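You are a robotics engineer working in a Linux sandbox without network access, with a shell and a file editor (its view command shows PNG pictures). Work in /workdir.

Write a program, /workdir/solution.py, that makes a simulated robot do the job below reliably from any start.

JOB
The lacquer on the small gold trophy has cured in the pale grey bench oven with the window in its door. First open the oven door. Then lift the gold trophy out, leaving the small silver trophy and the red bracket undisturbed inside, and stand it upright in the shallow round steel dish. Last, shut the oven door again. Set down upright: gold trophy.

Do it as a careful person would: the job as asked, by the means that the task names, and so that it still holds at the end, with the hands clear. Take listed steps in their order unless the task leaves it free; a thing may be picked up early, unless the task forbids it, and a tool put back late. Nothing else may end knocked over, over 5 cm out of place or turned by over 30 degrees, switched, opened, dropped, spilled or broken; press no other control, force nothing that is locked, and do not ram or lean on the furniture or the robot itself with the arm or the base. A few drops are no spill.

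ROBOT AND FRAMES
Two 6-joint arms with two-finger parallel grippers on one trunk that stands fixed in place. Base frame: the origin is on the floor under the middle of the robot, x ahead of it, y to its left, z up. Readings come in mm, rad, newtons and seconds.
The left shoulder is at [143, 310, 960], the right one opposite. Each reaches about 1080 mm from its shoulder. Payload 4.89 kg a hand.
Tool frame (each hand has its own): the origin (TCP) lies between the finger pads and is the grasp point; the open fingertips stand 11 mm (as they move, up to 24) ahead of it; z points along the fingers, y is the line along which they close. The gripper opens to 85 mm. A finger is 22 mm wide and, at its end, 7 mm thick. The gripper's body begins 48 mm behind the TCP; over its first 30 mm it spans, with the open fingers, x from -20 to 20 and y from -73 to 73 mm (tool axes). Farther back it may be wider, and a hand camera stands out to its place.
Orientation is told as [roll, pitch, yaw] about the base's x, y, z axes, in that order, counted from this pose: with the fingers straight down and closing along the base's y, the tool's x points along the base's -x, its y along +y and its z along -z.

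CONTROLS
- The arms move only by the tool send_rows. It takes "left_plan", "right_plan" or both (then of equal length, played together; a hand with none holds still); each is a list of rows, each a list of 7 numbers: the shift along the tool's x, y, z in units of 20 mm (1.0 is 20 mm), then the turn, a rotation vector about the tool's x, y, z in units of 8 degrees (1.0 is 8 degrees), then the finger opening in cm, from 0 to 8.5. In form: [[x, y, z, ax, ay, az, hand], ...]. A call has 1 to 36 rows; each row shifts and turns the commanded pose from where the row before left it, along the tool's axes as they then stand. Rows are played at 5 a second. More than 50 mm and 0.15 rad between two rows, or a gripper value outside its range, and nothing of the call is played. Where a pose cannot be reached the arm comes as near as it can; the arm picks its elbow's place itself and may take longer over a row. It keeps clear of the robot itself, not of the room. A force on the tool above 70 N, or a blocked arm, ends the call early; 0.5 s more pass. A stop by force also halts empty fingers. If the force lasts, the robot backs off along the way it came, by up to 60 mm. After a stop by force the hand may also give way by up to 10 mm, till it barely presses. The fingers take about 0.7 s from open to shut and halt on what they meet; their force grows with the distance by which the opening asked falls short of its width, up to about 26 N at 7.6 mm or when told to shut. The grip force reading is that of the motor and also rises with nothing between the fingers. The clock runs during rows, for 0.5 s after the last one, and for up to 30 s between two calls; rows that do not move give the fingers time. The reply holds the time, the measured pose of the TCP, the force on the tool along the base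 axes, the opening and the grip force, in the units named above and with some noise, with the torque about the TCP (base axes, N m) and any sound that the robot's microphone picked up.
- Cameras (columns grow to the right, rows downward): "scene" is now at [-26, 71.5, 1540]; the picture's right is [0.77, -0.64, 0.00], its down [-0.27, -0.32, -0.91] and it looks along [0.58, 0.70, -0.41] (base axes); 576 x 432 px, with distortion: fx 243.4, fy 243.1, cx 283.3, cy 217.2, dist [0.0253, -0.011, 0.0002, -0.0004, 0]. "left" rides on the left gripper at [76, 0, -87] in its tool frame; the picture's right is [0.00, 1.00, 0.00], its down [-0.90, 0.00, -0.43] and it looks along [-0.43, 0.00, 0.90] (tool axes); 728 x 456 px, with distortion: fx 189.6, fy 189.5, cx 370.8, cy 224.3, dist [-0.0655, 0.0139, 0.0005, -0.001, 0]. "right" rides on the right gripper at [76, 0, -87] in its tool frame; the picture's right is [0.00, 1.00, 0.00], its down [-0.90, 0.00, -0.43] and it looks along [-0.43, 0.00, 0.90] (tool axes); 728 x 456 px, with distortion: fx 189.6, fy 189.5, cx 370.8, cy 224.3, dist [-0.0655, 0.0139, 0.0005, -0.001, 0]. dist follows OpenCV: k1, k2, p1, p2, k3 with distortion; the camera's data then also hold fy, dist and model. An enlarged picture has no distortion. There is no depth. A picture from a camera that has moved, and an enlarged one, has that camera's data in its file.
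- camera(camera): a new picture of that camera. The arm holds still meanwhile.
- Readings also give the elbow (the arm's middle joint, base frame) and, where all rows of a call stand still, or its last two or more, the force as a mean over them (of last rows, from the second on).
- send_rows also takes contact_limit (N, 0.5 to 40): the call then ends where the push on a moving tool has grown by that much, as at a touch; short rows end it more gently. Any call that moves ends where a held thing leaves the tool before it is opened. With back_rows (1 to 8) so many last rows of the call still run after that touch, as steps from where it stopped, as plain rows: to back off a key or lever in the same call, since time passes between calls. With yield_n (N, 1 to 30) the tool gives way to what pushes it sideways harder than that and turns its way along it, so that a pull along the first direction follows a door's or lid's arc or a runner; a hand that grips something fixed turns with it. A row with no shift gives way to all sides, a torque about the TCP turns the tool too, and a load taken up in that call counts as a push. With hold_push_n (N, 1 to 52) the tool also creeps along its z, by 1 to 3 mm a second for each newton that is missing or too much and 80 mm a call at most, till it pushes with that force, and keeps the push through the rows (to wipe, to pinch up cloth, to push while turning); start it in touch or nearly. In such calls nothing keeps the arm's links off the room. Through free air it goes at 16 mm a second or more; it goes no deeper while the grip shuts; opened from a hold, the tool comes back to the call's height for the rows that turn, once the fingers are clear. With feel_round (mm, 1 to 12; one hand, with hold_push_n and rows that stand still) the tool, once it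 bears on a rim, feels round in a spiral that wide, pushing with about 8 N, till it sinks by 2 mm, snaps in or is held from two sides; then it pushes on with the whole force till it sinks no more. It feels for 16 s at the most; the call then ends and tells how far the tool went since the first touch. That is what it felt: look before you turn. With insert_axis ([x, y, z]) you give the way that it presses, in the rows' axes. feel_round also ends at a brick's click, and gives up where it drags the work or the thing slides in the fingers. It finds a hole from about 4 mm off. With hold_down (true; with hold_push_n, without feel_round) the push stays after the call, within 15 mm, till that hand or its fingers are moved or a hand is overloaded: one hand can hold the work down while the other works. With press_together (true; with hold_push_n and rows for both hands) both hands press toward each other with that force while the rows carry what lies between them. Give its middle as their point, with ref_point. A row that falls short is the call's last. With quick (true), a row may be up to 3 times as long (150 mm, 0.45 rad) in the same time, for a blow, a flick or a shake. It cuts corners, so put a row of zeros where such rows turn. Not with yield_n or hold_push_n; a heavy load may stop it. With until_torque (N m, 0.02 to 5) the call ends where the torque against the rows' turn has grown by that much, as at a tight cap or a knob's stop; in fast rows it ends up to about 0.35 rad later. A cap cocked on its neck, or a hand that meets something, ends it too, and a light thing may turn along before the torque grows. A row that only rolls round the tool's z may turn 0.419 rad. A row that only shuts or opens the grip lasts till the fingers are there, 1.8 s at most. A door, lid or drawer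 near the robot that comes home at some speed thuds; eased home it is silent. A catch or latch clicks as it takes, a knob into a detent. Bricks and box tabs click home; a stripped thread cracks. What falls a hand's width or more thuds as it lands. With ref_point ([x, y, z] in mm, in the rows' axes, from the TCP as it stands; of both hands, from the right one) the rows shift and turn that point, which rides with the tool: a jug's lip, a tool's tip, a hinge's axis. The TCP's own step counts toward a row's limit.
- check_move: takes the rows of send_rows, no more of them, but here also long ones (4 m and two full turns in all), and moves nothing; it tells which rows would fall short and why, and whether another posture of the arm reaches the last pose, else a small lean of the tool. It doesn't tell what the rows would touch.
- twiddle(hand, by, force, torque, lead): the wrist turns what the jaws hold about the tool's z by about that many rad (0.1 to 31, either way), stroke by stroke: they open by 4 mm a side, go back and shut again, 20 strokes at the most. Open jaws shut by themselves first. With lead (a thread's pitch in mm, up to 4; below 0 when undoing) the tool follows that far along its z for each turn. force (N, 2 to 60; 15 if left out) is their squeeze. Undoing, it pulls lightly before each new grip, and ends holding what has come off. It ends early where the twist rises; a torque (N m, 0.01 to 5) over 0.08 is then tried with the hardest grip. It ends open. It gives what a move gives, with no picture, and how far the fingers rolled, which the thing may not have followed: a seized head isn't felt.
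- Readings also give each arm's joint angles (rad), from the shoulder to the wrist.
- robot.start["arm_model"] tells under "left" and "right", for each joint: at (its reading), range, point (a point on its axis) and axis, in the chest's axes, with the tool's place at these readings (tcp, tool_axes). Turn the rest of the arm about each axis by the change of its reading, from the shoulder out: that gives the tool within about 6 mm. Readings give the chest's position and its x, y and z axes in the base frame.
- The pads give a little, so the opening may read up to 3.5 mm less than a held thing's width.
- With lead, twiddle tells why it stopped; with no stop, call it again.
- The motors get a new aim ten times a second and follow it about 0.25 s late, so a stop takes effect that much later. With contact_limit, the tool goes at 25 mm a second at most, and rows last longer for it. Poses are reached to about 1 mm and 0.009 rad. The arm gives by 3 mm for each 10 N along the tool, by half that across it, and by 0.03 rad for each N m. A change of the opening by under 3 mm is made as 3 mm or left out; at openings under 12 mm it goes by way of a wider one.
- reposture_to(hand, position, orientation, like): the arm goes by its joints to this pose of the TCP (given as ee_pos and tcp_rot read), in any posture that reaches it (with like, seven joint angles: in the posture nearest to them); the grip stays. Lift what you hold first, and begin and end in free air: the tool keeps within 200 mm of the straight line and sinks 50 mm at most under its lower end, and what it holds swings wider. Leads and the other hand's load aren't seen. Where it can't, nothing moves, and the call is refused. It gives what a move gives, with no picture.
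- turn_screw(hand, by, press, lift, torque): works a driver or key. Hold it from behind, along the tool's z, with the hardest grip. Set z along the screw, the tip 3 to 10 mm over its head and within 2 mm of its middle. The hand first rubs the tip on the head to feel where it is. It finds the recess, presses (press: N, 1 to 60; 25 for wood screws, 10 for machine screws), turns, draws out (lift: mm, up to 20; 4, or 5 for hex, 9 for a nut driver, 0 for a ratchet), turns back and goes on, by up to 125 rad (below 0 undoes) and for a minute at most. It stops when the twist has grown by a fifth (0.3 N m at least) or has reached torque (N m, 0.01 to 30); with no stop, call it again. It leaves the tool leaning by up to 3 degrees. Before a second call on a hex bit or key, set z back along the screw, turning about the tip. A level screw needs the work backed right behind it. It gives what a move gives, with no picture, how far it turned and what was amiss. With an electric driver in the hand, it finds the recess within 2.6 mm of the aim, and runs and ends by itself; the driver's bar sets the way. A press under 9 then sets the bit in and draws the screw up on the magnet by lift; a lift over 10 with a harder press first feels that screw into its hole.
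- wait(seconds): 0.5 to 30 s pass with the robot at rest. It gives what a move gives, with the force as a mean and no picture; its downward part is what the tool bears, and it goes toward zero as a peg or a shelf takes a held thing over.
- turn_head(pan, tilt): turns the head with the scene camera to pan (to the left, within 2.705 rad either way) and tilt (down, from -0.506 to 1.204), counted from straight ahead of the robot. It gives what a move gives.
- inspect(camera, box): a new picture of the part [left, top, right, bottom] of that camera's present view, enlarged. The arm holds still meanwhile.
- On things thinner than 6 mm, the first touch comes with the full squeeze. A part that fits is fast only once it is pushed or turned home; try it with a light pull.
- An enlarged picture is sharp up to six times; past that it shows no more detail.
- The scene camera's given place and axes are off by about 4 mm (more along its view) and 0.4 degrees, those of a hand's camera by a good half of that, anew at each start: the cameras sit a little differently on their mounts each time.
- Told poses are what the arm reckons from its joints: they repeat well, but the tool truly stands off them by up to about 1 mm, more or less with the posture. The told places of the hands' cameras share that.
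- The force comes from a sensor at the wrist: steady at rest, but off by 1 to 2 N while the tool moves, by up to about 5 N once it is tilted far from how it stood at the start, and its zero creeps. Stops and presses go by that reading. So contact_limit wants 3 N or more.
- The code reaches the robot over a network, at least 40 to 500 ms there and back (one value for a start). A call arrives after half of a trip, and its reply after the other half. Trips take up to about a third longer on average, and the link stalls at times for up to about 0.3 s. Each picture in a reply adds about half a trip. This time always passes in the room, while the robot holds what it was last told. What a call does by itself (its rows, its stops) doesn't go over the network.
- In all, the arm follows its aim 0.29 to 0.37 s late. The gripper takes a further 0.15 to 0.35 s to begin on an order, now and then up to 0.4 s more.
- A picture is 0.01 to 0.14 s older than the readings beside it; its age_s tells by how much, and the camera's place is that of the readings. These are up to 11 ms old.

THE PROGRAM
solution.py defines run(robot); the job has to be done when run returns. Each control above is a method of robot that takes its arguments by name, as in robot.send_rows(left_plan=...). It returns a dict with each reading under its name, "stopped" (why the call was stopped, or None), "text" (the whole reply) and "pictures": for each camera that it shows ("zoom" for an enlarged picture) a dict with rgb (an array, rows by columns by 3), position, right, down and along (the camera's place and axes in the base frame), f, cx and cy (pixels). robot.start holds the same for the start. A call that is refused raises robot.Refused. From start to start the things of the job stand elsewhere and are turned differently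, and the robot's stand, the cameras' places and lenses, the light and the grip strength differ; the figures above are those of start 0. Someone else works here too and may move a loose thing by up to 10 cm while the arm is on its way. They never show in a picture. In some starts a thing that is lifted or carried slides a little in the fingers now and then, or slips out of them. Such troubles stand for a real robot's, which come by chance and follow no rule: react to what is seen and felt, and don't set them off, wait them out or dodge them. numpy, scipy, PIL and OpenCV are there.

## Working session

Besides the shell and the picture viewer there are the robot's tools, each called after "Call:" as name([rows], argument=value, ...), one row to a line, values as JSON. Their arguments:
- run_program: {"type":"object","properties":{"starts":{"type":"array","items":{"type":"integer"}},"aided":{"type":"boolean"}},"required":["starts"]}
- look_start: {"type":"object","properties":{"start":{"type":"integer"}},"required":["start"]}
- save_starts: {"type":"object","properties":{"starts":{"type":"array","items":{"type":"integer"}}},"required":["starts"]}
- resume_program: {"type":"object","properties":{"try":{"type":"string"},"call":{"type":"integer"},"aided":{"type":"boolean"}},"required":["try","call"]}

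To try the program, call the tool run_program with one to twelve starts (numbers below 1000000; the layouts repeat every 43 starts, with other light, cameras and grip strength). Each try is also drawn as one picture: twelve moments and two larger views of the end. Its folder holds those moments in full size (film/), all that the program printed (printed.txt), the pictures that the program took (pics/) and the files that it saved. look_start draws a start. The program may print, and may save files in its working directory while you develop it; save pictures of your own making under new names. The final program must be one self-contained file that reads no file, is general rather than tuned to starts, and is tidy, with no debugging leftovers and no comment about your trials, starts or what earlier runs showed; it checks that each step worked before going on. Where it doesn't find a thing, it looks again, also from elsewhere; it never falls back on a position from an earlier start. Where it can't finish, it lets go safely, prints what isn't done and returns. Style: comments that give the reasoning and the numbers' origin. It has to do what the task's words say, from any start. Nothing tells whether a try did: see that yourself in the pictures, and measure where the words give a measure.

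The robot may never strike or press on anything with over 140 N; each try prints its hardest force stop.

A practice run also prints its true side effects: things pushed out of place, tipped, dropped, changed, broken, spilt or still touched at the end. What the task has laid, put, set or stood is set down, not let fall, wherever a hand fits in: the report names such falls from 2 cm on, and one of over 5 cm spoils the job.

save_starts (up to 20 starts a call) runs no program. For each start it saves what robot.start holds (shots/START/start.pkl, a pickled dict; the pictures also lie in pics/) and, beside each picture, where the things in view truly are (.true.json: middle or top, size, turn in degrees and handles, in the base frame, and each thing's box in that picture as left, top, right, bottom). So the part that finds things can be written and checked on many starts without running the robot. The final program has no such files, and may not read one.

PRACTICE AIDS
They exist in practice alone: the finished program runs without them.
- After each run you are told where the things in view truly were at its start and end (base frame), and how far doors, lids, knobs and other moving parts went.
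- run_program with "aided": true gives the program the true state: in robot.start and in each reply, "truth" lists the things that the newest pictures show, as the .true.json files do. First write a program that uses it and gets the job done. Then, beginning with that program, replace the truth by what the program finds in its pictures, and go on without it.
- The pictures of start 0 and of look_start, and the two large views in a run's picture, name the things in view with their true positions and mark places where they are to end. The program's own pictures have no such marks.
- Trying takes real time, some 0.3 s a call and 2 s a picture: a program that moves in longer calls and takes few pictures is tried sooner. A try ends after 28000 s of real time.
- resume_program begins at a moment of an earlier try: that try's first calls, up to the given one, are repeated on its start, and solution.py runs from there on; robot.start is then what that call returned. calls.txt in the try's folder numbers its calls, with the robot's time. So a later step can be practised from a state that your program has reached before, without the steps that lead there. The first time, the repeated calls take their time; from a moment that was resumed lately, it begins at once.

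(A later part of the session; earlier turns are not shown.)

```bash
cd /workdir; cat dev/src/5_body.py; cat dev/logged.py dev/chaos_drop.py dev/mk_resume.py dev/build.py dev/lg.sh dev/off.py
```

```text
# ---------------------------------------------------------------------------
# Driving the arms
# ---------------------------------------------------------------------------

class Arm:
    """One arm.  Rows are steps from the pose last commanded, so that is kept here."""

    def __init__(self, body, hand):
        self.body, self.hand = body, hand
        self.posture = Posture(hand, False, False)  # as it stands at the start, fingers down
        self.opening = 85.0
        self.taken = self.hold = None  # the grasp as it closed, and as it is now while the hand has the trophy
        self.position, self.axes = self.measured()
        self.heading = (0.0, np.pi / 2)  # about the yaw and pitch last commanded
        self.adrift = True  # the commanded pose is known only as well as the arm reached it

    def reading(self, name):
        return self.body.reply[f"{self.hand}_{name}"]

    def measured(self):
        return np.array(self.reading("ee_pos"), float), axes_from_orientation(self.reading("tcp_rot"))

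    def joints(self):
        return np.delete(self.reading("joint angles"), 2)  # the third of the seven never moves

    def width(self):
        return float(np.clip(self.reading("gripper_width"), 0, 85))

    def pose(self):
        return poses_of(self.posture, self.position[None], self.axes[None], self.heading)[0]

    def follow(self, path, contact_limit=None):
        """Go through these poses, a row each where that is allowed.  False if the arm was stopped."""
        options = {"contact_limit": contact_limit} if contact_limit else {}
        steps, position, axes = [], self.position, self.axes
        for goal, goal_axes in zip(path, tool_axes(self.posture, path)):
            turn = Rotation.from_matrix(axes.T @ goal_axes).as_rotvec()
            parts = 1 + int(max(np.linalg.norm(goal[:3] - position) / 45, np.linalg.norm(turn) / 0.14))
            shift = (goal[:3] - position) / parts
            for _ in range(parts):
                row = [*(shift @ axes / 20), *(np.degrees(turn) / parts / 8), self.opening / 10]
                position, axes = position + shift, axes @ Rotation.from_rotvec(turn / parts).as_matrix()
                steps.append((row, position, axes, goal[3:5]))
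        for first in range(0, len(steps), 36):
            rows, positions, axes, headings = zip(*steps[first:first + 36])
            reply = self.body.call("send_rows", **{f"{self.hand}_plan": list(rows)}, **options)
            if reply["stopped"] or "out of reach" in reply["text"]:
                self.position, self.axes = self.measured()  # the robot goes on from where it stopped
                self.heading = headings[np.abs(axes - self.axes).sum((1, 2)).argmin()]
                self.adrift = True
                return False
            self.position, self.axes, self.heading = positions[-1], axes[-1], headings[-1]
        return True

    def grip(self, opening):
        """Drive the fingers to an opening; returns the width at which they stand."""
        self.opening = float(opening)
        self.follow(np.tile(self.pose(), (3, 1)))
        return self.width()

    def lifting_force(self):
        """The upward force on the tool at rest.  Its zero wanders, so only changes count."""
        self.body.call("wait", seconds=0.5)
        return self.reading("force")[2]

    def reposture(self, joints):
        position, axes, _ = forward(self.hand, joints)
        self.body.call("reposture_to", hand=self.hand, position=position.tolist(),
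                       orientation=orientation_from_axes(axes).tolist(), like=np.insert(joints, 2, 0).tolist())
        self.position, self.axes, self.heading, self.adrift = position, axes, (0.0, 0.0), False
        if np.abs(self.joints() - joints).max() > 0.2:
            raise Trouble(f"the {self.hand} arm did not take the posture asked")

    def change_posture(self, posture):
        """From its home pose in one posture to that in another.

        The arm stands upright, swings round by the outside, away from the head,
        flips its wrist up there, and leans over again.
        """
        def upright(posture):
            front = Posture(self.hand, False, posture.over != posture.back)  # the same sense of the wrist
            return np.r_[home_joints(posture)[0], 0.0, 0.5, home_joints(front)[3:]]

        stages = [home_joints(self.posture), upright(self.posture), upright(posture), home_joints(posture)]
        for start, goal, steps in zip(stages, stages[1:], (2, 5, 2)):  # an odd number skips the straight wrist
            for joints in np.linspace(start, goal, steps + 1)[1:]:
                self.reposture(joints)
        self.posture = posture


class Body:
    """The robot with its newest readings."""

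    def __init__(self, robot):
        self.robot, self.reply = robot, robot.start
        self.arms = {hand: Arm(self, hand) for hand in SIDE}
        self.cameras = {name: Camera(picture) for name, picture in robot.start["pictures"].items()}
        self.camera_turns = {hand: arm.axes.T @ self.cameras[hand].axes for hand, arm in self.arms.items()}
        self.clicks = 0  # heard so far

    def call(self, control, **arguments):
        try:
            reply = getattr(self.robot, control)(**arguments)
        except self.robot.Refused as refusal:
            raise Trouble(f"{control} was refused: {refusal}") from refusal
        self.reply = {**self.reply, **reply}  # a picture's reply has no readings
        self.clicks += "click" in reply["text"]
        return reply

    def turn_head(self, pan, tilt):
        self.call("turn_head", pan=float(np.clip(pan, -2.7, 2.7)), tilt=float(np.clip(tilt, -0.5, 1.2)))
        self.cameras["scene"] = Camera(self.call("camera", camera="scene")["pictures"]["scene"])

    def box_round(self, name, points):
        """The part of a camera's picture that shows these points; the head turns to them if need be."""
        if name in self.arms:
            position, axes = self.arms[name].measured()
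            self.cameras[name].position = position + axes @ CAMERA_PLACE
            self.cameras[name].axes = axes @ self.camera_turns[name]
        elif not self.cameras[name].shows(points):
            x, y, z = points.mean(0) - self.cameras[name].position
            self.turn_head(np.arctan2(y, x), np.arctan2(-z, np.hypot(x, y)))
        return self.cameras[name].box_round(points)


class Worker:
    """The robot in its room: it moves along planned paths and takes pictures."""

    def __init__(self, robot):
        self.body = Body(robot)
        self.arms = self.body.arms
        self.room = Room(np.zeros(3), 0.0)  # the base frame, until the oven is found
        self.mounts = {name: np.zeros(6) for name in MOUNT_ERRORS}

    # -- moving --------------------------------------------------------------

    def now(self):
        """The room with the arms as they stand."""
        return replace(self.room, parked={hand: arm.joints() for hand, arm in self.arms.items()})

    def at_home(self):
        """The room as it will be when each arm in turn finds the other parked."""
        parked = {hand: home_joints(arm.posture._replace(back=False)) for hand, arm in self.arms.items()}
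        return replace(self.room, parked=parked)

    def gaps(self, arm):
        room = self.now()
        if arm.hold:
            return carry_gaps(room, arm.hold)
        if room.clearance(arm.posture, arm.pose()[None], arm.width())[0] < -4:
            room.gold = None  # a guess of its place that lies within the hand must not hold the hand fast
        return partial(room.gaps, arm.posture, opening=arm.width())

    def follow(self, arm, path, contact_limit=None):
        """As Arm.follow, and it notices if the trophy has slipped out."""
        arrived = arm.follow(path, contact_limit)
        if arm.hold and (arm.width() if arrived else arm.grip(0)) < LEAST_GRIP:
            # Until it is seen again, keep clear of it as if it stood right below.
            x, y, _ = self.room.to_oven(arm.position)
            self.room.gold, arm.hold = Trophy(np.array([x, y, SHELF if x > 50 and y > -330 else 0])), None
            raise Trouble("the gold trophy slipped out of the fingers")
        return arrived

    def drive(self, arm, path):
        """Follow a path; where there is little room, stop at the first touch.  False if stopped."""
        narrow = np.convolve(self.gaps(arm)(path).min(1) < 7, np.ones(5))[3:-2] > 0
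        return all(self.follow(arm, poses, 9 if careful else None) for poses, careful in stretches(path, narrow))

    def go(self, arm, goal, hint=None, until=0):
        """Move toward a pose, till the TCP is within until of it.  Returns the rest of the way, a hint for later."""
        for _ in range(3):
            if lengths(goal - arm.pose()) < 1:
                return None
            path = find_path(self.gaps(arm), arm.pose(), goal, hint)
            if path is None:
                raise Trouble(f"there is no free way for the {arm.hand} arm")
            stop = max(np.flatnonzero(np.linalg.norm(path[:, :3] - goal[:3], axis=1) >= until), default=0)
            if stop == 0 or self.drive(arm, path[:stop + 1]):
                return path[stop:]
            hint = None
        raise Trouble(f"the {arm.hand} arm was stopped again and again")

    def park(self, arm):
        """Bring an arm home, leaning forward, where it is out of the other's way."""
        self.go(arm, home_pose(arm.posture))
        if arm.posture.back:
            arm.change_posture(Posture(arm.hand, False, False))
        if arm.adrift:
            arm.reposture(home_joints(arm.posture))

    def park_both(self):
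        for arm in sorted(self.arms.values(), key=lambda arm: arm.position[2]):  # the one at work first
            self.park(arm)

    def take(self, posture):
        """The arm for this posture, ready in it, with the other arm parked."""
        self.park(self.arms[OTHER[posture.hand]])
        arm = self.arms[posture.hand]
        if arm.posture != posture:
            self.go(arm, home_pose(arm.posture))
            arm.change_posture(posture)
        return arm

    def raise_arms(self):
        """From the start pose straight up and in, then tip the hands toward the bench."""
        for arm in self.arms.values():
            home = home_pose(arm.posture)
            start = np.r_[arm.position, 0, np.pi / 2, 0]
            above = np.r_[home[:3] + (-50, 0, 10), start[3:]]
            if not arm.follow(np.r_[straight(start, above, 30)[1:], straight(above, home, 30)[1:]]):
                raise Trouble(f"the {arm.hand} arm could not be raised")
            arm.reposture(home_joints(arm.posture))

    # -- looking -------------------------------------------------------------

    def enlarge(self, camera, box):
        picture = self.body.call("inspect", camera=camera, box=box)["pictures"]["zoom"]
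        return View(camera, picture, self.mounts[camera], self.room)

    def behind_arms(self, view):
        screens = np.vstack([robot_balls(hand, arm.joints(), arm.width()) for hand, arm in self.arms.items()])
        margin = 10 if view.name == "scene" else 3  # a hand's camera knows well where its own fingers are
        return view.behind(np.c_[self.room.to_oven(screens[:, :3]), screens[:, 3] + margin])

    def look(self, camera, points):
        """An enlarged view of these points of the oven's frame, which knows what the arms and the oven hide."""
        view = self.behind_arms(self.enlarge(camera, self.body.box_round(camera, self.room.to_base(points))))
        view.mind_oven()
        return view

    def move_eye(self, hands, eye, target, roll):
        """Bring the camera of the first of these hands that has room for it near eye.  Returns that hand, or None."""
        for hand in hands:
            posture = self.arms[hand].posture._replace(back=False)
            pose = lookout(self.at_home(), posture, np.array(eye), np.array(target), roll, self.arms[hand].width())
            if pose is not None:
                with suppress(Trouble):  # one view the fewer is no reason to give up
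                    self.go(self.take(posture), pose)
                    return hand
        return None

    def look_round(self, points, offsets):
        """Views of these points from the head, and by a hand from each of these offsets from their middle."""
        self.park_both()
        views, middle = [self.look("scene", points)], points.mean(0)
        hands = sorted(SIDE, key=lambda hand: np.linalg.norm(self.room.to_base(middle) - arm_base(hand)))
        for offset in offsets:
            hand = self.move_eye(hands, middle + offset, middle, 0.0)
            if hand:
                views.append(self.look(hand, points))
        return views


# ---- development only: logging
import time as _time, json as _json, pickle as _pickle, traceback as _tb
np.set_printoptions(precision=1,suppress=True,linewidth=170)
_LOG=open('log.txt','w')
def log(*a): print(*a,file=_LOG,flush=True)
def _nm(p): return p.hand[0].upper()+' B'[p.back]+'uo'[p.over]
def _gs(g): return '%s y%3.0f p%3.0f r%4.0f h%3.0f s%2.0f w%2.0f'%(_nm(g.posture),*np.degrees(g[1:4]),*g[4:7])
def _ts(t): return 'None' if t is None else '%s%s'%(t.foot,'' if t.stands else ' ax[%.2f %.2f %.2f]'%tuple(t.axis))
_N=[0]; _TRUTH={}; _META=[]; _JOB=[]; _PICS=[0]
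_call=Body.call
def _truth(r):
    tr=[t for t in r.get('truth',[]) if t['name']=='trophy']
    for t in r.get('truth',[]):
        if t['name']!='trophy': _TRUTH[t['name']]=t
    if len(tr)==2: _TRUTH['gold'],_TRUTH['silver']=tr
    elif len(tr)==1 and 'silver' in _TRUTH:
        _TRUTH['silver' if np.linalg.norm(np.subtract(tr[0]['centre'],_TRUTH['silver']['centre']))<20 else 'gold']=tr[0]
def _tt(name):
    return _JOB[0].room.to_oven(_TRUTH[name]['centre']) if name in _TRUTH and 'centre' in _TRUTH[name] else ''
def call(self,control,**a):
    try: r=_call(self,control,**a)
    except Trouble as e:
        _N[0]+=1; log('  #%d REFUSED'%_N[0],e); raise
    _N[0]+=1; _truth(r)
    ex=[l for l in r['text'].split('\n') if not l.startswith(('left_','right_','chest','head','clock','stopped','stops so')) and 'joints allow' not in l]
    h='left' if 'left_plan' in a or a.get('hand')=='left' else 'right'
    if control in('send_rows','reposture_to'):
        log('  #%d %.0fs %s %s n%d %s'%(_N[0],r['clock'],h[0],control[:4],len(a.get(h+'_plan',[])),'cl%d'%a['contact_limit'] if 'contact_limit' in a else ''),_JOB[0].room.to_oven(r[h+'_ee_pos']),'F',r[h+'_force'],'w',r[h+'_gripper_width'],('STOP '+r['stopped'][:150]) if r['stopped'] else '',' | '.join(ex)[:220])
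    if control=='wait': log('  #%d wait'%_N[0],r['left_force'],r['right_force'])
    if control=='inspect':
        j=_JOB[0]; p=r['pictures']['zoom']
        _META.append(dict(n=_N[0],camera=a['camera'],tag=list(_STACK),door=j.room.door,joints={h:x.joints() for h,x in j.arms.items()},width={h:x.width() for h,x in j.arms.items()},tool={h:x.measured() for h,x in j.arms.items()},
            truth=dict(_TRUTH),origin=j.room.origin,yaw=j.room.yaw,mounts=copy.deepcopy(j.mounts),
            room={k:(tuple(v) if isinstance(v,tuple) else v) for k,v in vars(j.room).items()},hold={h:x.hold and (tuple(x.hold[0]),*x.hold[1:]) for h,x in j.arms.items()}))
        _pickle.dump(_META,open('meta.pkl','wb')); log('  #%d look'%_N[0],a['camera'],a['box'])
    return r
Body.call=call
_STACK=[]
def _trace(name,after=None):
    f=getattr(Job,name)
    def g(self,*a,**k):
        log('>'*(len(_STACK)+1),name); _STACK.append(name); t=_time.process_time()
        try: r=f(self,*a,**k)
        except Trouble as e:
            log('<'*len(_STACK),name,'TROUBLE',e); raise
        finally: _STACK.pop()
        if after: log('<'*(len(_STACK)+1),name,'cpu %.0fs'%(_time.process_time()-t),*after(self,r,*a))
        return r
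    setattr(Job,name,g)
_init=Job.__init__
def _i(self,robot):
    _JOB.append(self); _truth(robot.start); _init(self,robot)
Job.__init__=_i
_oven=lambda s,r,*a:(s.room.origin,'%.2f'%np.degrees(s.room.yaw))
_gold=lambda s,r,*a:(r,'gold',_ts(s.room.gold),'true mid',_tt('gold'))
_dish=lambda s,r,*a:(r,'dish',s.room.dish,[_tt(k) for k in _TRUTH if 'dish' in k])
_door=lambda s,r,*a:('door %.1f'%np.degrees(s.room.door),'clicks',s.body.clicks)
for _n,_a in dict(find_oven=_oven,study_oven=_oven,swing_door=_door,look_at_door=_door,
    survey=lambda s,r:(*_gold(s,r),'silver',_ts(s.room.silver),_tt('silver'),'bracket',s.room.bracket),
    search_bench=_gold,find_dish=_dish,follow_dish=_dish,check_gold=_gold,check_stood=_gold,release=_gold,
    check_hold=lambda s,r,arm,*a:(_gs(arm.hold),'held',_ts(s.held(arm)),'mid',s.held(arm).middle,'true',_tt('gold')),
    lower=lambda s,r,*a:(r,),check_others=None,push_dish=_dish,pick_up=None,carry=None,put_down=None,put_aside=None).items():
    if hasattr(Job,_n): _trace(_n,_a)
def _wrap(name,show):
    f=globals()[name]
    def g(*a,**k):
        t=_time.process_time(); r=f(*a,**k); log('   ',name,*show(r,*a,**k),'%.1fs'%(_time.process_time()-t)); return r
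    globals()[name]=g
def _shp(p,gaps,start,goal,*a):
    e=gaps(np.array([start,goal])); return ('ends',e.min(1),e.argmin(1),None if p is None else 'n%d room %.1f'%(len(p),gaps(respace(p,3.)).min()))
_wrap('find_path',_shp)
_wrap('fit_oven',lambda r,*a:('%.2f'%r,))
_wrap('fit_trophy',lambda r,*a,**k:(_ts(r[0]),'plain %.2f'%r[1]))
_wrap('fit_hold',lambda r,*a:(_gs(r[0]),'plain %.2f'%r[1]))
_wrap('spot_gold',lambda r,*a:(_ts(r[0]),'plain %.2f'%r[1]))
_wrap('spot_door',lambda r,*a:(r and np.degrees(r),))
_wrap('spot_dish',lambda r,*a:(r,))
_wrap('spot_oven',lambda r,*a:(r,))
_opts=grasp_options
def grasp_options(*a):
    for p in _opts(*a):
        log('OPTION',_gs(p[0])); yield p
_wrap('plan_fetch',lambda r,*a:('PLAN',r and _gs(r.grasp),r and _ts(r.place)))
_run=run
def run(robot):
    try: _run(robot)
    except Exception:
        log(_tb.format_exc()); raise
    finally: log('END cpu %.0f s, %d calls'%(_time.process_time(),_N[0]))


# ---- development only: open the fingers once in mid-carry, to practise the recovery
_rng=np.random.default_rng(); _DROP=dict(after=float(_rng.choice([15,60,120,200,280,360])),done=False,gone=0.)
_follow=Arm.follow
def follow(self,path,contact_limit=None):
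    o=dict(contact_limit=contact_limit)
    if self.hold and not _DROP['done'] and _STACK and _STACK[-1]=='carry' and len(path):
        d=_DROP['gone']+np.cumsum(np.linalg.norm(np.diff(np.r_[[self.position],path[:,:3]],axis=0),axis=1))
        room=_JOB[0].room
        near=np.linalg.norm((room.to_oven(path[:,:3])-room.dish)[:,:2],axis=1)<130
        k=np.flatnonzero((d>_DROP['after'])|near)
        if len(k):
            _DROP['done']=True
            if not _follow(self,path[:k[0]+1],**o): return False
            log('CHAOS drop after',_DROP['after'],room.to_oven(self.position))
            self.grip(min(self.width()+14,85)); self.grip(0)
            return False
        _DROP['gone']=d[-1]
    return _follow(self,path,**o)
Arm.follow=follow
"""usage: mk_resume.py layout mode  -> solution.py that takes up the job in mid-run (practice only)"""
import sys,json,subprocess
subprocess.run([sys.executable,'/workdir/dev/build.py','logged.py'])
L=json.load(open('/workdir/dev/layouts.json'))[sys.argv[1]]
open('/workdir/solution.py','a').write('''

_L=%r; _MODE=%r
class _Late(dict): pass
def run(robot):
    st=dict(robot.start); st['pictures']={c:robot.camera(camera=c)['pictures'][c] for c in ('scene','left','right')}
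    class R:
        start=st; Refused=robot.Refused
        def __getattr__(s,n): return getattr(robot,n)
    job=Job(R()); r=job.room; b=_L['bracket']
    r.origin,r.yaw,r.door=np.array(_L['piv']),np.radians(_L['ang']),np.radians(109)
    r.silver=Trophy(np.r_[_L['silver'][:2],SHELF]); r.bracket=np.r_[b[:2],np.radians(b[2])]; r.dish=np.r_[_L['dish'][:2],DISH_FLOOR]
    for hand,arm in job.arms.items():
        arm.heading=(0,0.4)
        def err(p):
            return np.abs(inverse(p,poses_of(p,arm.position[None],arm.axes[None],arm.heading))[0][0]-arm.joints()).max()
        arm.posture=min([p for p in POSTURES if p.hand==hand],key=err); arm.opening=arm.width()
    arm=min(job.arms.values(),key=lambda a:a.position[2]); x,y,_=r.to_oven(arm.position)
    try:
        if _MODE=='slipped':
            arm.grip(0); r.gold=Trophy(np.array([x,y,0.]))
        else:
            arm.opening=0.; r.gold=Trophy(np.r_[_L['gold'][:2],SHELF]); p=arm.pose()
            d=r.to_base(r.gold.foot+[0,0,8])-p[:3]; z=arm.axes[:,2]; s=d[:2]@z[:2]/(z[:2]@z[:2])
            arm.taken=arm.hold=Grasp(arm.posture,p[3]-r.yaw,p[4],p[5],s*z[2]-d[2],s,85.)
            log('HOLD',_gs(arm.hold))
            try:
                job.put_down(arm,Trophy(r.dish)); log('NO SLIP'); return
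            except Trouble as t:
                q=robot.wait(seconds=1); q=robot.camera(camera='scene'); _truth(q); log('AFTER',_tt('gold'),r.to_oven(arm.position))
                if _MODE=='carry': return
        job.attempt('a',job.move_trophy); job.attempt('b',job.let_go,job.shut_door,job.park_both)
    except Exception:
        log(_tb.format_exc()); raise
'''%(L,sys.argv[2]))
import glob,sys
src=''.join(open(f).read() for f in sorted(glob.glob('/workdir/dev/src/*.py')))
open('/workdir/dev/sol.py','w').write(src)
if len(sys.argv)>1:
    extra=''.join(open('/workdir/dev/'+f).read() for f in sys.argv[1:] if f!='final')
    open('/workdir/solution.py','w').write(src+extra)
#!/bin/bash
# brief log of runs
for d in "$@"; do echo "== $d"; grep -e CHAOS -e STOP -e PLAN -e TROUBLE -e REFUSED -e "out of reach" -e "^<* survey" -e "^<* search_bench" -e "^<* swing_door" -e "^<* lower" -e "^<* check_stood" -e ^END -e Error -e "find_path.*None" $d/log.txt | sed 's/stopped in row \([0-9]*\) ([a-z]* hand): the force on the tool changed.*/touch row \1/' | uniq | cut -c1-200; done
import sys,json,time,os; sys.path.insert(0,'/workdir/dev')
os.environ['OMP_NUM_THREADS']=os.environ['OPENBLAS_NUM_THREADS']='1'
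from sol import *
np.set_printoptions(precision=2,suppress=True,linewidth=170)
LL=json.load(open('/workdir/dev/layouts.json'))
def room_of(k,door=109):
    L=LL[str(k)]; b=L['bracket']
    return Room(np.array(L['piv']),np.radians(L['ang']),np.radians(door),Trophy(np.r_[L['gold'][:2],SHELF]),Trophy(np.r_[L['silver'][:2],SHELF]),None if b is None else np.r_[b[:2],np.radians(b[2])],np.r_[L['dish'][:2],DISH_FLOOR])
def nm(p): return p.hand[0].upper()+' B'[p.back]+'uo'[p.over]
def gs(g): return '%s y%3.0f p%3.0f r%4.0f h%3.0f s%2.0f w%2.0f'%(nm(g.posture),*np.degrees(g[1:4]),*g[4:])
```

```bash
cd /workdir; ls runs | tail -30; d=$(ls -d runs/046*); ls $d; cut -c1-190 $d/log.txt | grep -v -e "look " -e repo | head -230
```

```text
036_start31
036_start4
036_start5
036_start9
037_start12
038_start14
038_start15
038_start18
038_start26
038_start29
038_start8
039_start33
039_start34
039_start35
039_start36
039_start37
039_start38
039_start39
039_start40
039_start41
039_start42
040_start35
040_start41
042_start35
043_start41
044_start25
044_start34
045_start36
045_start79
046_start41
calls.txt
film
film.png
log.txt
meta.pkl
pics
printed.txt
solution.py
  #1 152s r send n3  [ -65.1 -298.6  163.5] F [2.5, 0.4, 3.0] w 0.0  
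> search_bench
    find_path ends [46.9 50.5] [  3 131] n17 room 46.9 0.3s
  #2 157s r send n16  [-305.4 -482.   472. ] F [2.0, -0.2, 2.0] w 0.0  
    find_path ends [78.4 78.2] [131 131] n3 room 78.2 0.0s
  #4 159s l send n2  [-304.7   62.3  471. ] F [-2.0, -1.8, 0.3] w 29.9  
    find_path ends [50.5 35.8] [131 144] n16 room 35.8 0.2s
  #7 164s r send n15  [-188.9 -251.   189.2] F [1.4, -0.9, 1.1] w 0.0  
    find_path ends [35.8 47.3] [144 150] n10 room 35.8 0.1s
  #9 166s r send n9  [-171.6 -405.   212.3] F [1.1, 0.1, 0.0] w 0.0  
    fit_trophy [ -12.1 -271.8    0. ] plain 0.18 0.1s
    fit_trophy [  70.  -197.7   30.8] ax[-0.61 -0.78 -0.14] plain 0.08 0.1s
    spot_gold [ -12.1 -271.8    0. ] plain 0.18 3.1s
    find_path ends [47.3 50.5] [150 131] n14 room 47.3 0.1s
  #11 173s r send n13  [-305.7 -481.7  472.2] F [1.5, -0.2, 1.9] w 0.0  
    find_path ends [50.5 35. ] [131 144] n18 room 35.0 0.2s
  #13 178s r send n17  [-166.2 -242.5  140. ] F [0.6, -0.6, 1.2] w 0.0  
    find_path ends [ 35.  110.3] [144 150] n11 room 35.0 0.1s
  #15 180s r send n10  [-150.2 -393.6  146.7] F [1.4, 0.3, -0.4] w 0.0  
    fit_trophy [ -52.7 -265.5    9.5] ax[0.79 -0.10 0.60] plain 0.34 0.3s
< search_bench cpu 5s True gold [ -52.7 -265.5    9.5] ax[0.79 -0.10 0.60] true mid [ -11. -270.   43.]
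> find_dish
    find_path ends [110.3  50.5] [150 131] n16 room 46.8 0.2s
  #17 185s r send n15  [-305.4 -482.2  472.4] F [1.8, -0.7, 2.2] w 0.0  
    spot_dish [ 101.8 -650.7    4. ] 0.1s
< find_dish cpu 0s None dish [ 101.8 -650.7    4. ] [array([ 101., -646.,   13.])]
OPTION R u y  8 p 31 r   0 h 57 s 5 w83
    find_path ends [78.2 21. ] [131  38] n25 room 20.8 1.3s
    find_path ends [ 9.1 18.4] [164 173] n52 room 9.1 2.8s
    plan_fetch PLAN R u y  8 p 31 r   0 h 57 s 5 w83 [ 101.8 -650.7    4. ] 11.8s
> pick_up
  #28 213s r send n3  [-304.4 -481.9  470.5] F [1.8, -0.1, 2.7] w 83.3  
    find_path ends [78.2 21. ] [131  38] n25 room 20.9 1.2s
  #29 218s r send n14  [-154.6 -336.4  214. ] F [0.7, -0.4, 0.5] w 83.3  
>> check_gold
    fit_trophy [ -48.8 -264.6   13.5] ax[0.81 -0.10 0.58] plain 0.39 0.1s
<< check_gold TROUBLE the gold trophy is no longer where it was
< pick_up TROUBLE the gold trophy is no longer where it was
> search_bench
    find_path ends [64.3 78.2] [131 131] n15 room 58.4 0.1s
  #31 222s r send n14  [-304.6 -482.6  470.6] F [1.9, -0.2, 2.0] w 83.3  
    find_path ends [78.2 43.4] [131 140] n17 room 43.4 0.2s
  #33 226s r send n16  [ -67.2 -216.5  300.8] F [0.6, -0.7, 1.3] w 83.3  
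    find_path ends [43.4 55.2] [140   3] n12 room 43.4 0.1s
  #35 230s r send n11  [ -67.  -318.1  298.1] F [0.9, 0.2, 0.1] w 83.3  
    fit_trophy [ -16.8 -271.4    0. ] plain 0.17 0.1s
    fit_trophy [  86.9 -215.7   25.4] ax[-0.77 -0.63 -0.09] plain 0.08 0.1s
    spot_gold [ -16.8 -271.4    0. ] plain 0.17 3.4s
    find_path ends [55.2 78.2] [  3 131] n15 room 55.2 0.1s
  #37 237s r send n14  [-305.2 -481.8  470.1] F [1.9, -0.2, 2.2] w 83.3  
    find_path ends [78.2 35.1] [131 140] n18 room 35.1 0.2s
  #39 241s r send n17  [ -73.  -225.3  244.5] F [0.6, -0.1, 1.6] w 83.3  
    find_path ends [35.1 57.4] [140   3] n14 room 35.1 1.0s
  #41 246s r send n13  [ -74.  -319.   248.7] F [1.3, 0.7, 0.4] w 83.3  
    fit_trophy [ -36.  -267.3    0.5] ax[0.49 -0.08 0.87] plain 0.27 0.3s
< search_bench cpu 6s True gold [ -36.  -267.3    0.5] ax[0.49 -0.08 0.87] true mid [ -11. -270.   43.]
> find_dish
    find_path ends [57.4 78.2] [  3 131] n16 room 52.7 0.2s
  #43 250s r send n15  [-305.  -481.9  470.1] F [1.6, -0.1, 2.0] w 83.3  
    spot_dish [ 102.  -650.4    4. ] 0.1s
< find_dish cpu 0s None dish [ 102.  -650.4    4. ] [array([ 101., -646.,   13.])]
OPTION R u y 10 p 35 r-180 h 57 s 5 w83
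    find_path ends [78.2 19.4] [131  39] n27 room 19.4 1.3s
    find_path ends [10.  18.4] [177 173] n38 room 10.0 2.4s
    plan_fetch PLAN R u y 10 p 35 r-180 h 57 s 5 w83 [ 102.  -650.4    4. ] 8.0s
> pick_up
  #45 260s r send n3  [-304.9 -482.   470. ] F [1.8, -0.1, 1.9] w 83.3  
    find_path ends [78.2 19.4] [131  39] n27 room 19.4 1.4s
  #46 265s r send n15  [-154.  -346.8  231.2] F [0.9, -0.6, 0.7] w 83.3  
>> check_gold
    fit_trophy [ -48.1 -258.9    6.2] ax[0.67 -0.17 0.73] plain 0.37 0.0s
    fit_trophy [ -39.7 -266.8    2.6] ax[0.56 -0.09 0.82] plain 0.26 0.3s
<< check_gold cpu 0s None gold [ -39.7 -266.8    2.6] ax[0.56 -0.09 0.82] true mid [ -11. -270.   43.]
    find_path ends [61.7 19.4] [131  39] n13 room 19.4 0.9s
  #48 268s r send n6  [-102.4 -294.8  127. ] F [1.2, -0.5, 0.6] w 83.3  
>> check_gold
    fit_trophy [ -53.3 -262.1    9.1] ax[0.75 -0.11 0.65] plain 0.40 0.1s
<< check_gold TROUBLE the gold trophy is no longer where it was
< pick_up TROUBLE the gold trophy is no longer where it was
> search_bench
    find_path ends [76.7 78.2] [131 131] n22 room 59.9 0.2s
  #50 273s r send n21  [-305.  -481.3  469.7] F [1.8, 0.0, 1.6] w 83.3  
    find_path ends [78.2 47.7] [131 140] n17 room 47.7 0.2s
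  #52 277s r send n16  [ -71.5 -216.3  306.5] F [0.3, 0.0, 1.1] w 83.3  
    find_path ends [47.7 64.2] [140   3] n12 room 47.7 0.1s
  #54 281s r send n11  [ -78.8 -320.1  302.2] F [0.9, -0.2, -0.2] w 83.3  
    fit_trophy [ -16.8 -271.4    0. ] plain 0.17 0.1s
    fit_trophy [  63.3 -196.2   36.3] ax[-0.60 -0.79 -0.15] plain 0.10 0.1s
    spot_gold [ -16.8 -271.4    0. ] plain 0.17 3.3s
    find_path ends [64.2 78.2] [  3 131] n15 room 54.5 0.2s
  #56 288s r send n14  [-304.8 -481.8  469.8] F [2.1, -0.1, 1.8] w 83.3  
    find_path ends [78.2 44.3] [131 140] n18 room 44.3 0.2s
  #58 292s r send n17  [ -75.6 -236.7  232. ] F [0.7, -0.5, 1.2] w 83.3  
    find_path ends [44.3 58.6] [140   3] n13 room 43.8 0.3s
  #60 296s r send n12  [ -75.8 -315.1  251.7] F [0.9, -0.4, 0.6] w 83.3  
    fit_trophy [ -42.7 -260.     7.7] ax[0.60 -0.16 0.79] plain 0.26 0.3s
< search_bench cpu 5s True gold [ -42.7 -260.     7.7] ax[0.60 -0.16 0.79] true mid [ -11. -270.   43.]
> find_dish
    find_path ends [58.6 78.2] [  3 131] n16 room 53.0 0.1s
  #62 300s r send n15  [-304.8 -482.1  469.9] F [1.9, -0.1, 2.0] w 83.3  
    spot_dish [ 102. -651.    4.] 0.1s
< find_dish cpu 0s None dish [ 102. -651.    4.] [array([ 101., -646.,   13.])]
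OPTION R u y 17 p 33 r   0 h 57 s 5 w84
    find_path ends [78.2 20.4] [131  38] n23 room 20.4 1.2s
    find_path ends [10.  18.4] [177 173] n43 room 10.0 2.6s
    plan_fetch PLAN R u y 17 p 33 r   0 h 57 s 5 w84 [ 102. -651.    4.] 8.1s
> pick_up
  #64 310s r send n3  [-304.7 -482.   469.7] F [2.2, 0.0, 1.7] w 83.3  
    find_path ends [78.2 20.1] [131  38] n23 room 20.1 1.1s
  #65 314s r send n12  [-161.7 -351.2  235.4] F [1.1, 0.1, 0.8] w 83.3  
>> check_gold
    fit_trophy [ -38.9 -260.6    6.1] ax[0.60 -0.18 0.78] plain 0.33 0.0s
    fit_trophy [ -45.8 -262.9   10.6] ax[0.66 -0.13 0.74] plain 0.26 0.3s
<< check_gold cpu 0s None gold [ -45.8 -262.9   10.6] ax[0.66 -0.13 0.74] true mid [ -11. -270.   43.]
    find_path ends [60.6 20.1] [131  38] n12 room 20.1 1.0s
  #67 317s r send n5  [-105.  -307.1  142.8] F [0.6, -0.1, -0.3] w 83.3  
>> check_gold
    fit_trophy [ -49.8 -263.1   11.3] ax[0.71 -0.15 0.69] plain 0.35 0.0s
    fit_trophy [ -49.3 -262.6   14.6] ax[0.74 -0.13 0.66] plain 0.29 0.3s
<< check_gold cpu 0s None gold [ -49.3 -262.6   14.6] ax[0.74 -0.13 0.66] true mid [ -11. -270.   43.]
    find_path ends [82.9 16.2] [131  47] n10 room 16.2 0.8s
  #69 320s r send n6  [ -55.7 -277.4   84. ] F [0.9, 0.2, -0.4] w 83.3  
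>> check_gold
    fit_trophy [ -49.8 -263.5   13.6] ax[0.78 -0.13 0.61] plain 0.38 0.1s
    fit_trophy [ -49.5 -262.6   14.2] ax[0.75 -0.14 0.64] plain 0.30 0.4s
<< check_gold cpu 0s None gold [ -49.5 -262.6   14.2] ax[0.75 -0.14 0.64] true mid [ -11. -270.   43.]
    find_path ends [39.7 14.6] [ 3 47] n7 room 14.6 0.8s
  #71 323s r send n6  [  -6.9 -271.    54.8] F [0.1, 0.3, -0.4] w 83.3  
  #72 326s r send n3  [  -6.9 -271.1   54.8] F [0.3, 0.4, -0.5] w 39.6  
  #73 328s r send n3 cl9 [  -7.4 -271.2   64. ] F [0.3, -0.3, -3.2] w 39.6  
  #74 330s r send n8  [  -9.3 -272.1   87.4] F [0.2, 0.1, -3.2] w 39.6  
>> check_hold
    fit_hold R u y 17 p 29 r   2 h 57 s 6 w84 plain 0.38 0.6s
<< check_hold cpu 1s R u y 17 p 29 r   2 h 57 s 6 w84 held [ -53.3 -264.7   47.2] ax[0.79 -0.10 0.60] mid [ -12.1 -270.1   78.5] true [ -14. -270.   76.]
> put_down
>> carry
    find_path ends [ 7.8 18.4] [164 173] n53 room 7.8 2.5s
  #77 340s r send n36  [ -85.3 -440.2   96.9] F [1.6, -0.6, 1.0] w 0.0 STOP stopped in row 34 (right hand): the held thing left the tool; the commanded pose is now the measured one 
  #78 342s r send n3  [ -85.4 -440.2   96.8] F [1.9, -0.3, 1.3] w 0.0  
<< carry TROUBLE the gold trophy slipped out of the fingers
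< put_down TROUBLE the gold trophy slipped out of the fingers
> search_bench
    find_path ends [64.1 78.2] [ 49 131] n17 room 49.0 0.3s
  #79 346s r send n16  [-304.6 -481.3  471.3] F [1.8, -0.5, 1.8] w 0.0  
    find_path ends [78.2 69.4] [131   2] n14 room 61.7 0.2s
  #82 350s r send n13  [ -65.  -391.6  298.3] F [0.3, -0.4, 1.2] w 0.0  
    find_path ends [69.4 74. ] [2 3] n11 room 69.4 0.1s
  #84 354s r send n10  [ -69.7 -490.6  304.9] F [0.7, -0.1, -0.5] w 0.0  
    fit_trophy [ -64.8 -427.2    0. ] plain 0.05 0.1s
    fit_trophy [ -81.9 -423.8   20.9] ax[0.80 0.60 0.03] plain 0.30 0.1s
    spot_gold [ -81.9 -423.8   20.9] ax[0.80 0.60 0.03] plain 0.30 3.3s
    find_path ends [74.  78.2] [  3 131] n14 room 36.7 0.2s
  #86 360s r send n13  [-305.4 -481.9  470.8] F [1.8, 0.0, 2.1] w 0.0  
    find_path ends [78.2 47.1] [131 140] n16 room 47.1 0.2s
  #88 364s r send n15  [ -96.3 -347.8  219.2] F [0.4, -0.4, 1.9] w 0.0  
    find_path ends [47.1 70.8] [140   3] n13 room 47.1 0.1s
  #90 368s r send n12  [ -96.4 -437.2  217.3] F [1.1, 0.1, -0.1] w 0.0  
    fit_trophy [ -69.4 -434.4    3.2] ax[0.66 0.71 0.23] plain 0.25 0.2s
< search_bench cpu 5s True gold [ -69.4 -434.4    3.2] ax[0.66 0.71 0.23] true mid [ -42. -394.   19.]
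> find_dish
    find_path ends [70.8 78.2] [  3 131] n15 room 39.0 0.1s
  #92 372s r send n14  [-305.  -482.5  471. ] F [1.8, -0.4, 1.8] w 0.0  
    spot_dish [ 101.9 -650.9    4. ] 0.0s
< find_dish cpu 0s None dish [ 101.9 -650.9    4. ] [array([ 101., -646.,   13.])]
OPTION R o y  5 p-56 r  -1 h 73 s 8 w56
    find_path ends [50.5  5. ] [131  45] n29 room 5.0 0.9s
    find_path ends [ 9.1 10. ] [  0 177] n37 room 9.1 1.2s
    plan_fetch PLAN R o y  5 p-56 r  -1 h 73 s 8 w56 [-121.9 -560.    16.3] ax[1.00 0.00 0.05] 35.8s
> pick_up
  #103 418s r send n3  [-305.  -481.5  471.7] F [1.9, -0.1, 2.2] w 56.8  
    find_path ends [50.5  5. ] [131  45] n29 room 5.0 1.3s
  #104 423s r send n11  [-155.5 -438.4  221.1] F [1.5, -0.2, 1.3] w 56.8  
>> check_gold
    fit_trophy [ -84.2 -423.7    8.3] ax[0.80 0.58 0.16] plain 0.34 0.1s
<< check_gold TROUBLE the gold trophy is no longer where it was
< pick_up TROUBLE the gold trophy is no longer where it was
> search_bench
    find_path ends [67.4 50.5] [131 131] n13 room 43.2 0.1s
  #106 426s r send n12  [-305.5 -481.6  471.7] F [1.8, -0.5, 1.5] w 56.8  
    find_path ends [50.5 37.5] [131 144] n14 room 37.5 0.2s
  #108 431s r send n13  [-182.9 -334.1  201.2] F [0.9, 0.0, 0.6] w 56.8  
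    find_path ends [37.5 35.4] [144 150] n11 room 35.4 0.1s
  #110 434s r send n10  [-169.1 -513.2  209.7] F [1.4, -0.1, -0.1] w 56.8  
    fit_trophy [ -68.8 -364.8    0. ] plain 0.06 0.1s
    fit_trophy [ -87.  -425.2   22.9] ax[0.82 0.58 -0.02] plain 0.25 0.1s
    spot_gold [ -87.  -425.2   22.9] ax[0.82 0.58 -0.02] plain 0.25 3.0s
    find_path ends [35.4 50.5] [150 131] n14 room 35.4 0.2s
  #112 441s r send n13  [-305.8 -481.7  471.8] F [2.4, -0.5, 2.0] w 56.8  
    find_path ends [50.5 35.3] [131 144] n16 room 35.3 0.2s
  #114 445s r send n15  [-210.4 -329.   126.1] F [0.7, -0.3, 1.0] w 56.8  
    find_path ends [35.3 97.4] [144   2] n12 room 35.3 0.1s
  #116 448s r send n11  [-187.4 -516.6  119. ] F [1.1, 0.2, -0.4] w 56.8  
    fit_trophy [ -86.6 -426.3   23. ] ax[0.81 0.59 -0.01] plain 0.25 0.2s
< search_bench cpu 5s True gold [ -86.6 -426.3   23. ] ax[0.81 0.59 -0.01] true mid [ -42. -394.   19.]
> find_dish
    find_path ends [97.4 50.5] [  2 131] n17 room 39.7 0.1s
  #118 453s r send n16  [-305.5 -481.3  472.2] F [2.2, -0.3, 1.9] w 56.8  
    spot_dish [ 101.9 -650.5    4. ] 0.1s
< find_dish cpu 0s None dish [ 101.9 -650.5    4. ] [array([ 101., -646.,   13.])]
OPTION L u y  3 p -5 r   1 h 57 s 8 w56
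    find_path ends [78.2  7.3] [131  67] n41 room 7.3 1.7s
    find_path ends [9. 9.] [162  90] n80 room 9.0 2.9s
    plan_fetch PLAN L u y  3 p -5 r   1 h 57 s 8 w56 [ -18.1 -290.    16.3] ax[-1.00 0.00 0.05] 54.7s
> pick_up
  #120 485s l send n3  [-304.3   62.3  470.8] F [-2.0, -2.5, 0.1] w 55.9  
    find_path ends [78.2  7.3] [131  67] n41 room 7.3 1.7s
  #121 490s l send n17  [-158.6 -265.8  214.8] F [-0.5, 0.1, -0.1] w 55.9  
>> check_gold
    fit_trophy [ -88.4 -424.9   24.8] ax[0.84 0.54 -0.06] plain 0.37 0.0s
    fit_trophy [ -86.5 -426.5   22.9] ax[0.81 0.59 -0.01] plain 0.26 0.3s
<< check_gold cpu 0s None gold [ -86.5 -426.5   22.9] ax[0.81 0.59 -0.01] true mid [ -42. -394.   19.]
    find_path ends [46.2  7.3] [131  67] n26 room 7.3 1.2s
  #123 494s l send n6  [-117.9 -387.2  124.4] F [0.1, -0.5, 0.0] w 55.9  
>> check_gold
    fit_trophy [ -88.3 -426.3   23.4] ax[0.82 0.57 0.00] plain 0.28 0.0s
    fit_trophy [ -86.4 -426.5   22.5] ax[0.81 0.59 -0.01] plain 0.27 0.3s
<< check_gold cpu 0s None gold [ -86.4 -426.5   22.5] ax[0.81 0.59 -0.01] true mid [ -42. -394.   19.]
    find_path ends [63.9  7.5] [132  67] n20 room 7.5 1.2s
  #125 498s l send n7  [ -75.8 -420.2   69.4] F [0.3, 0.4, 0.1] w 55.9  
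>> check_gold
    fit_trophy [ -81.4 -423.6   13.1] ax[0.80 0.59 0.07] plain 0.27 0.0s
    fit_trophy [ -86.1 -426.8   22.1] ax[0.81 0.59 -0.01] plain 0.26 0.3s
<< check_gold cpu 0s None gold [ -86.1 -426.8   22.1] ax[0.81 0.59 -0.01] true mid [ -42. -394.   19.]
    find_path ends [21.6  7.5] [ 3 23] n18 room 7.5 0.9s
  #127 503s l send n17  [ -37.8 -392.9   30.6] F [0.0, 0.6, -0.4] w 55.9  
  #128 505s l send n3  [ -37.9 -392.9   31.1] F [0.0, -0.1, -0.5] w 36.3  
  #129 508s l send n9 cl9 [ -40.2 -388.6   56.4] F [0.4, 1.0, -2.4] w 36.3  
  #130 509s l send n2  [ -40.8 -387.8   61.8] F [0.1, -0.3, -3.1] w 36.3  
>> check_hold
    fit_hold L u y  3 p -3 r   3 h 58 s 7 w56 plain 0.36 0.8s
```

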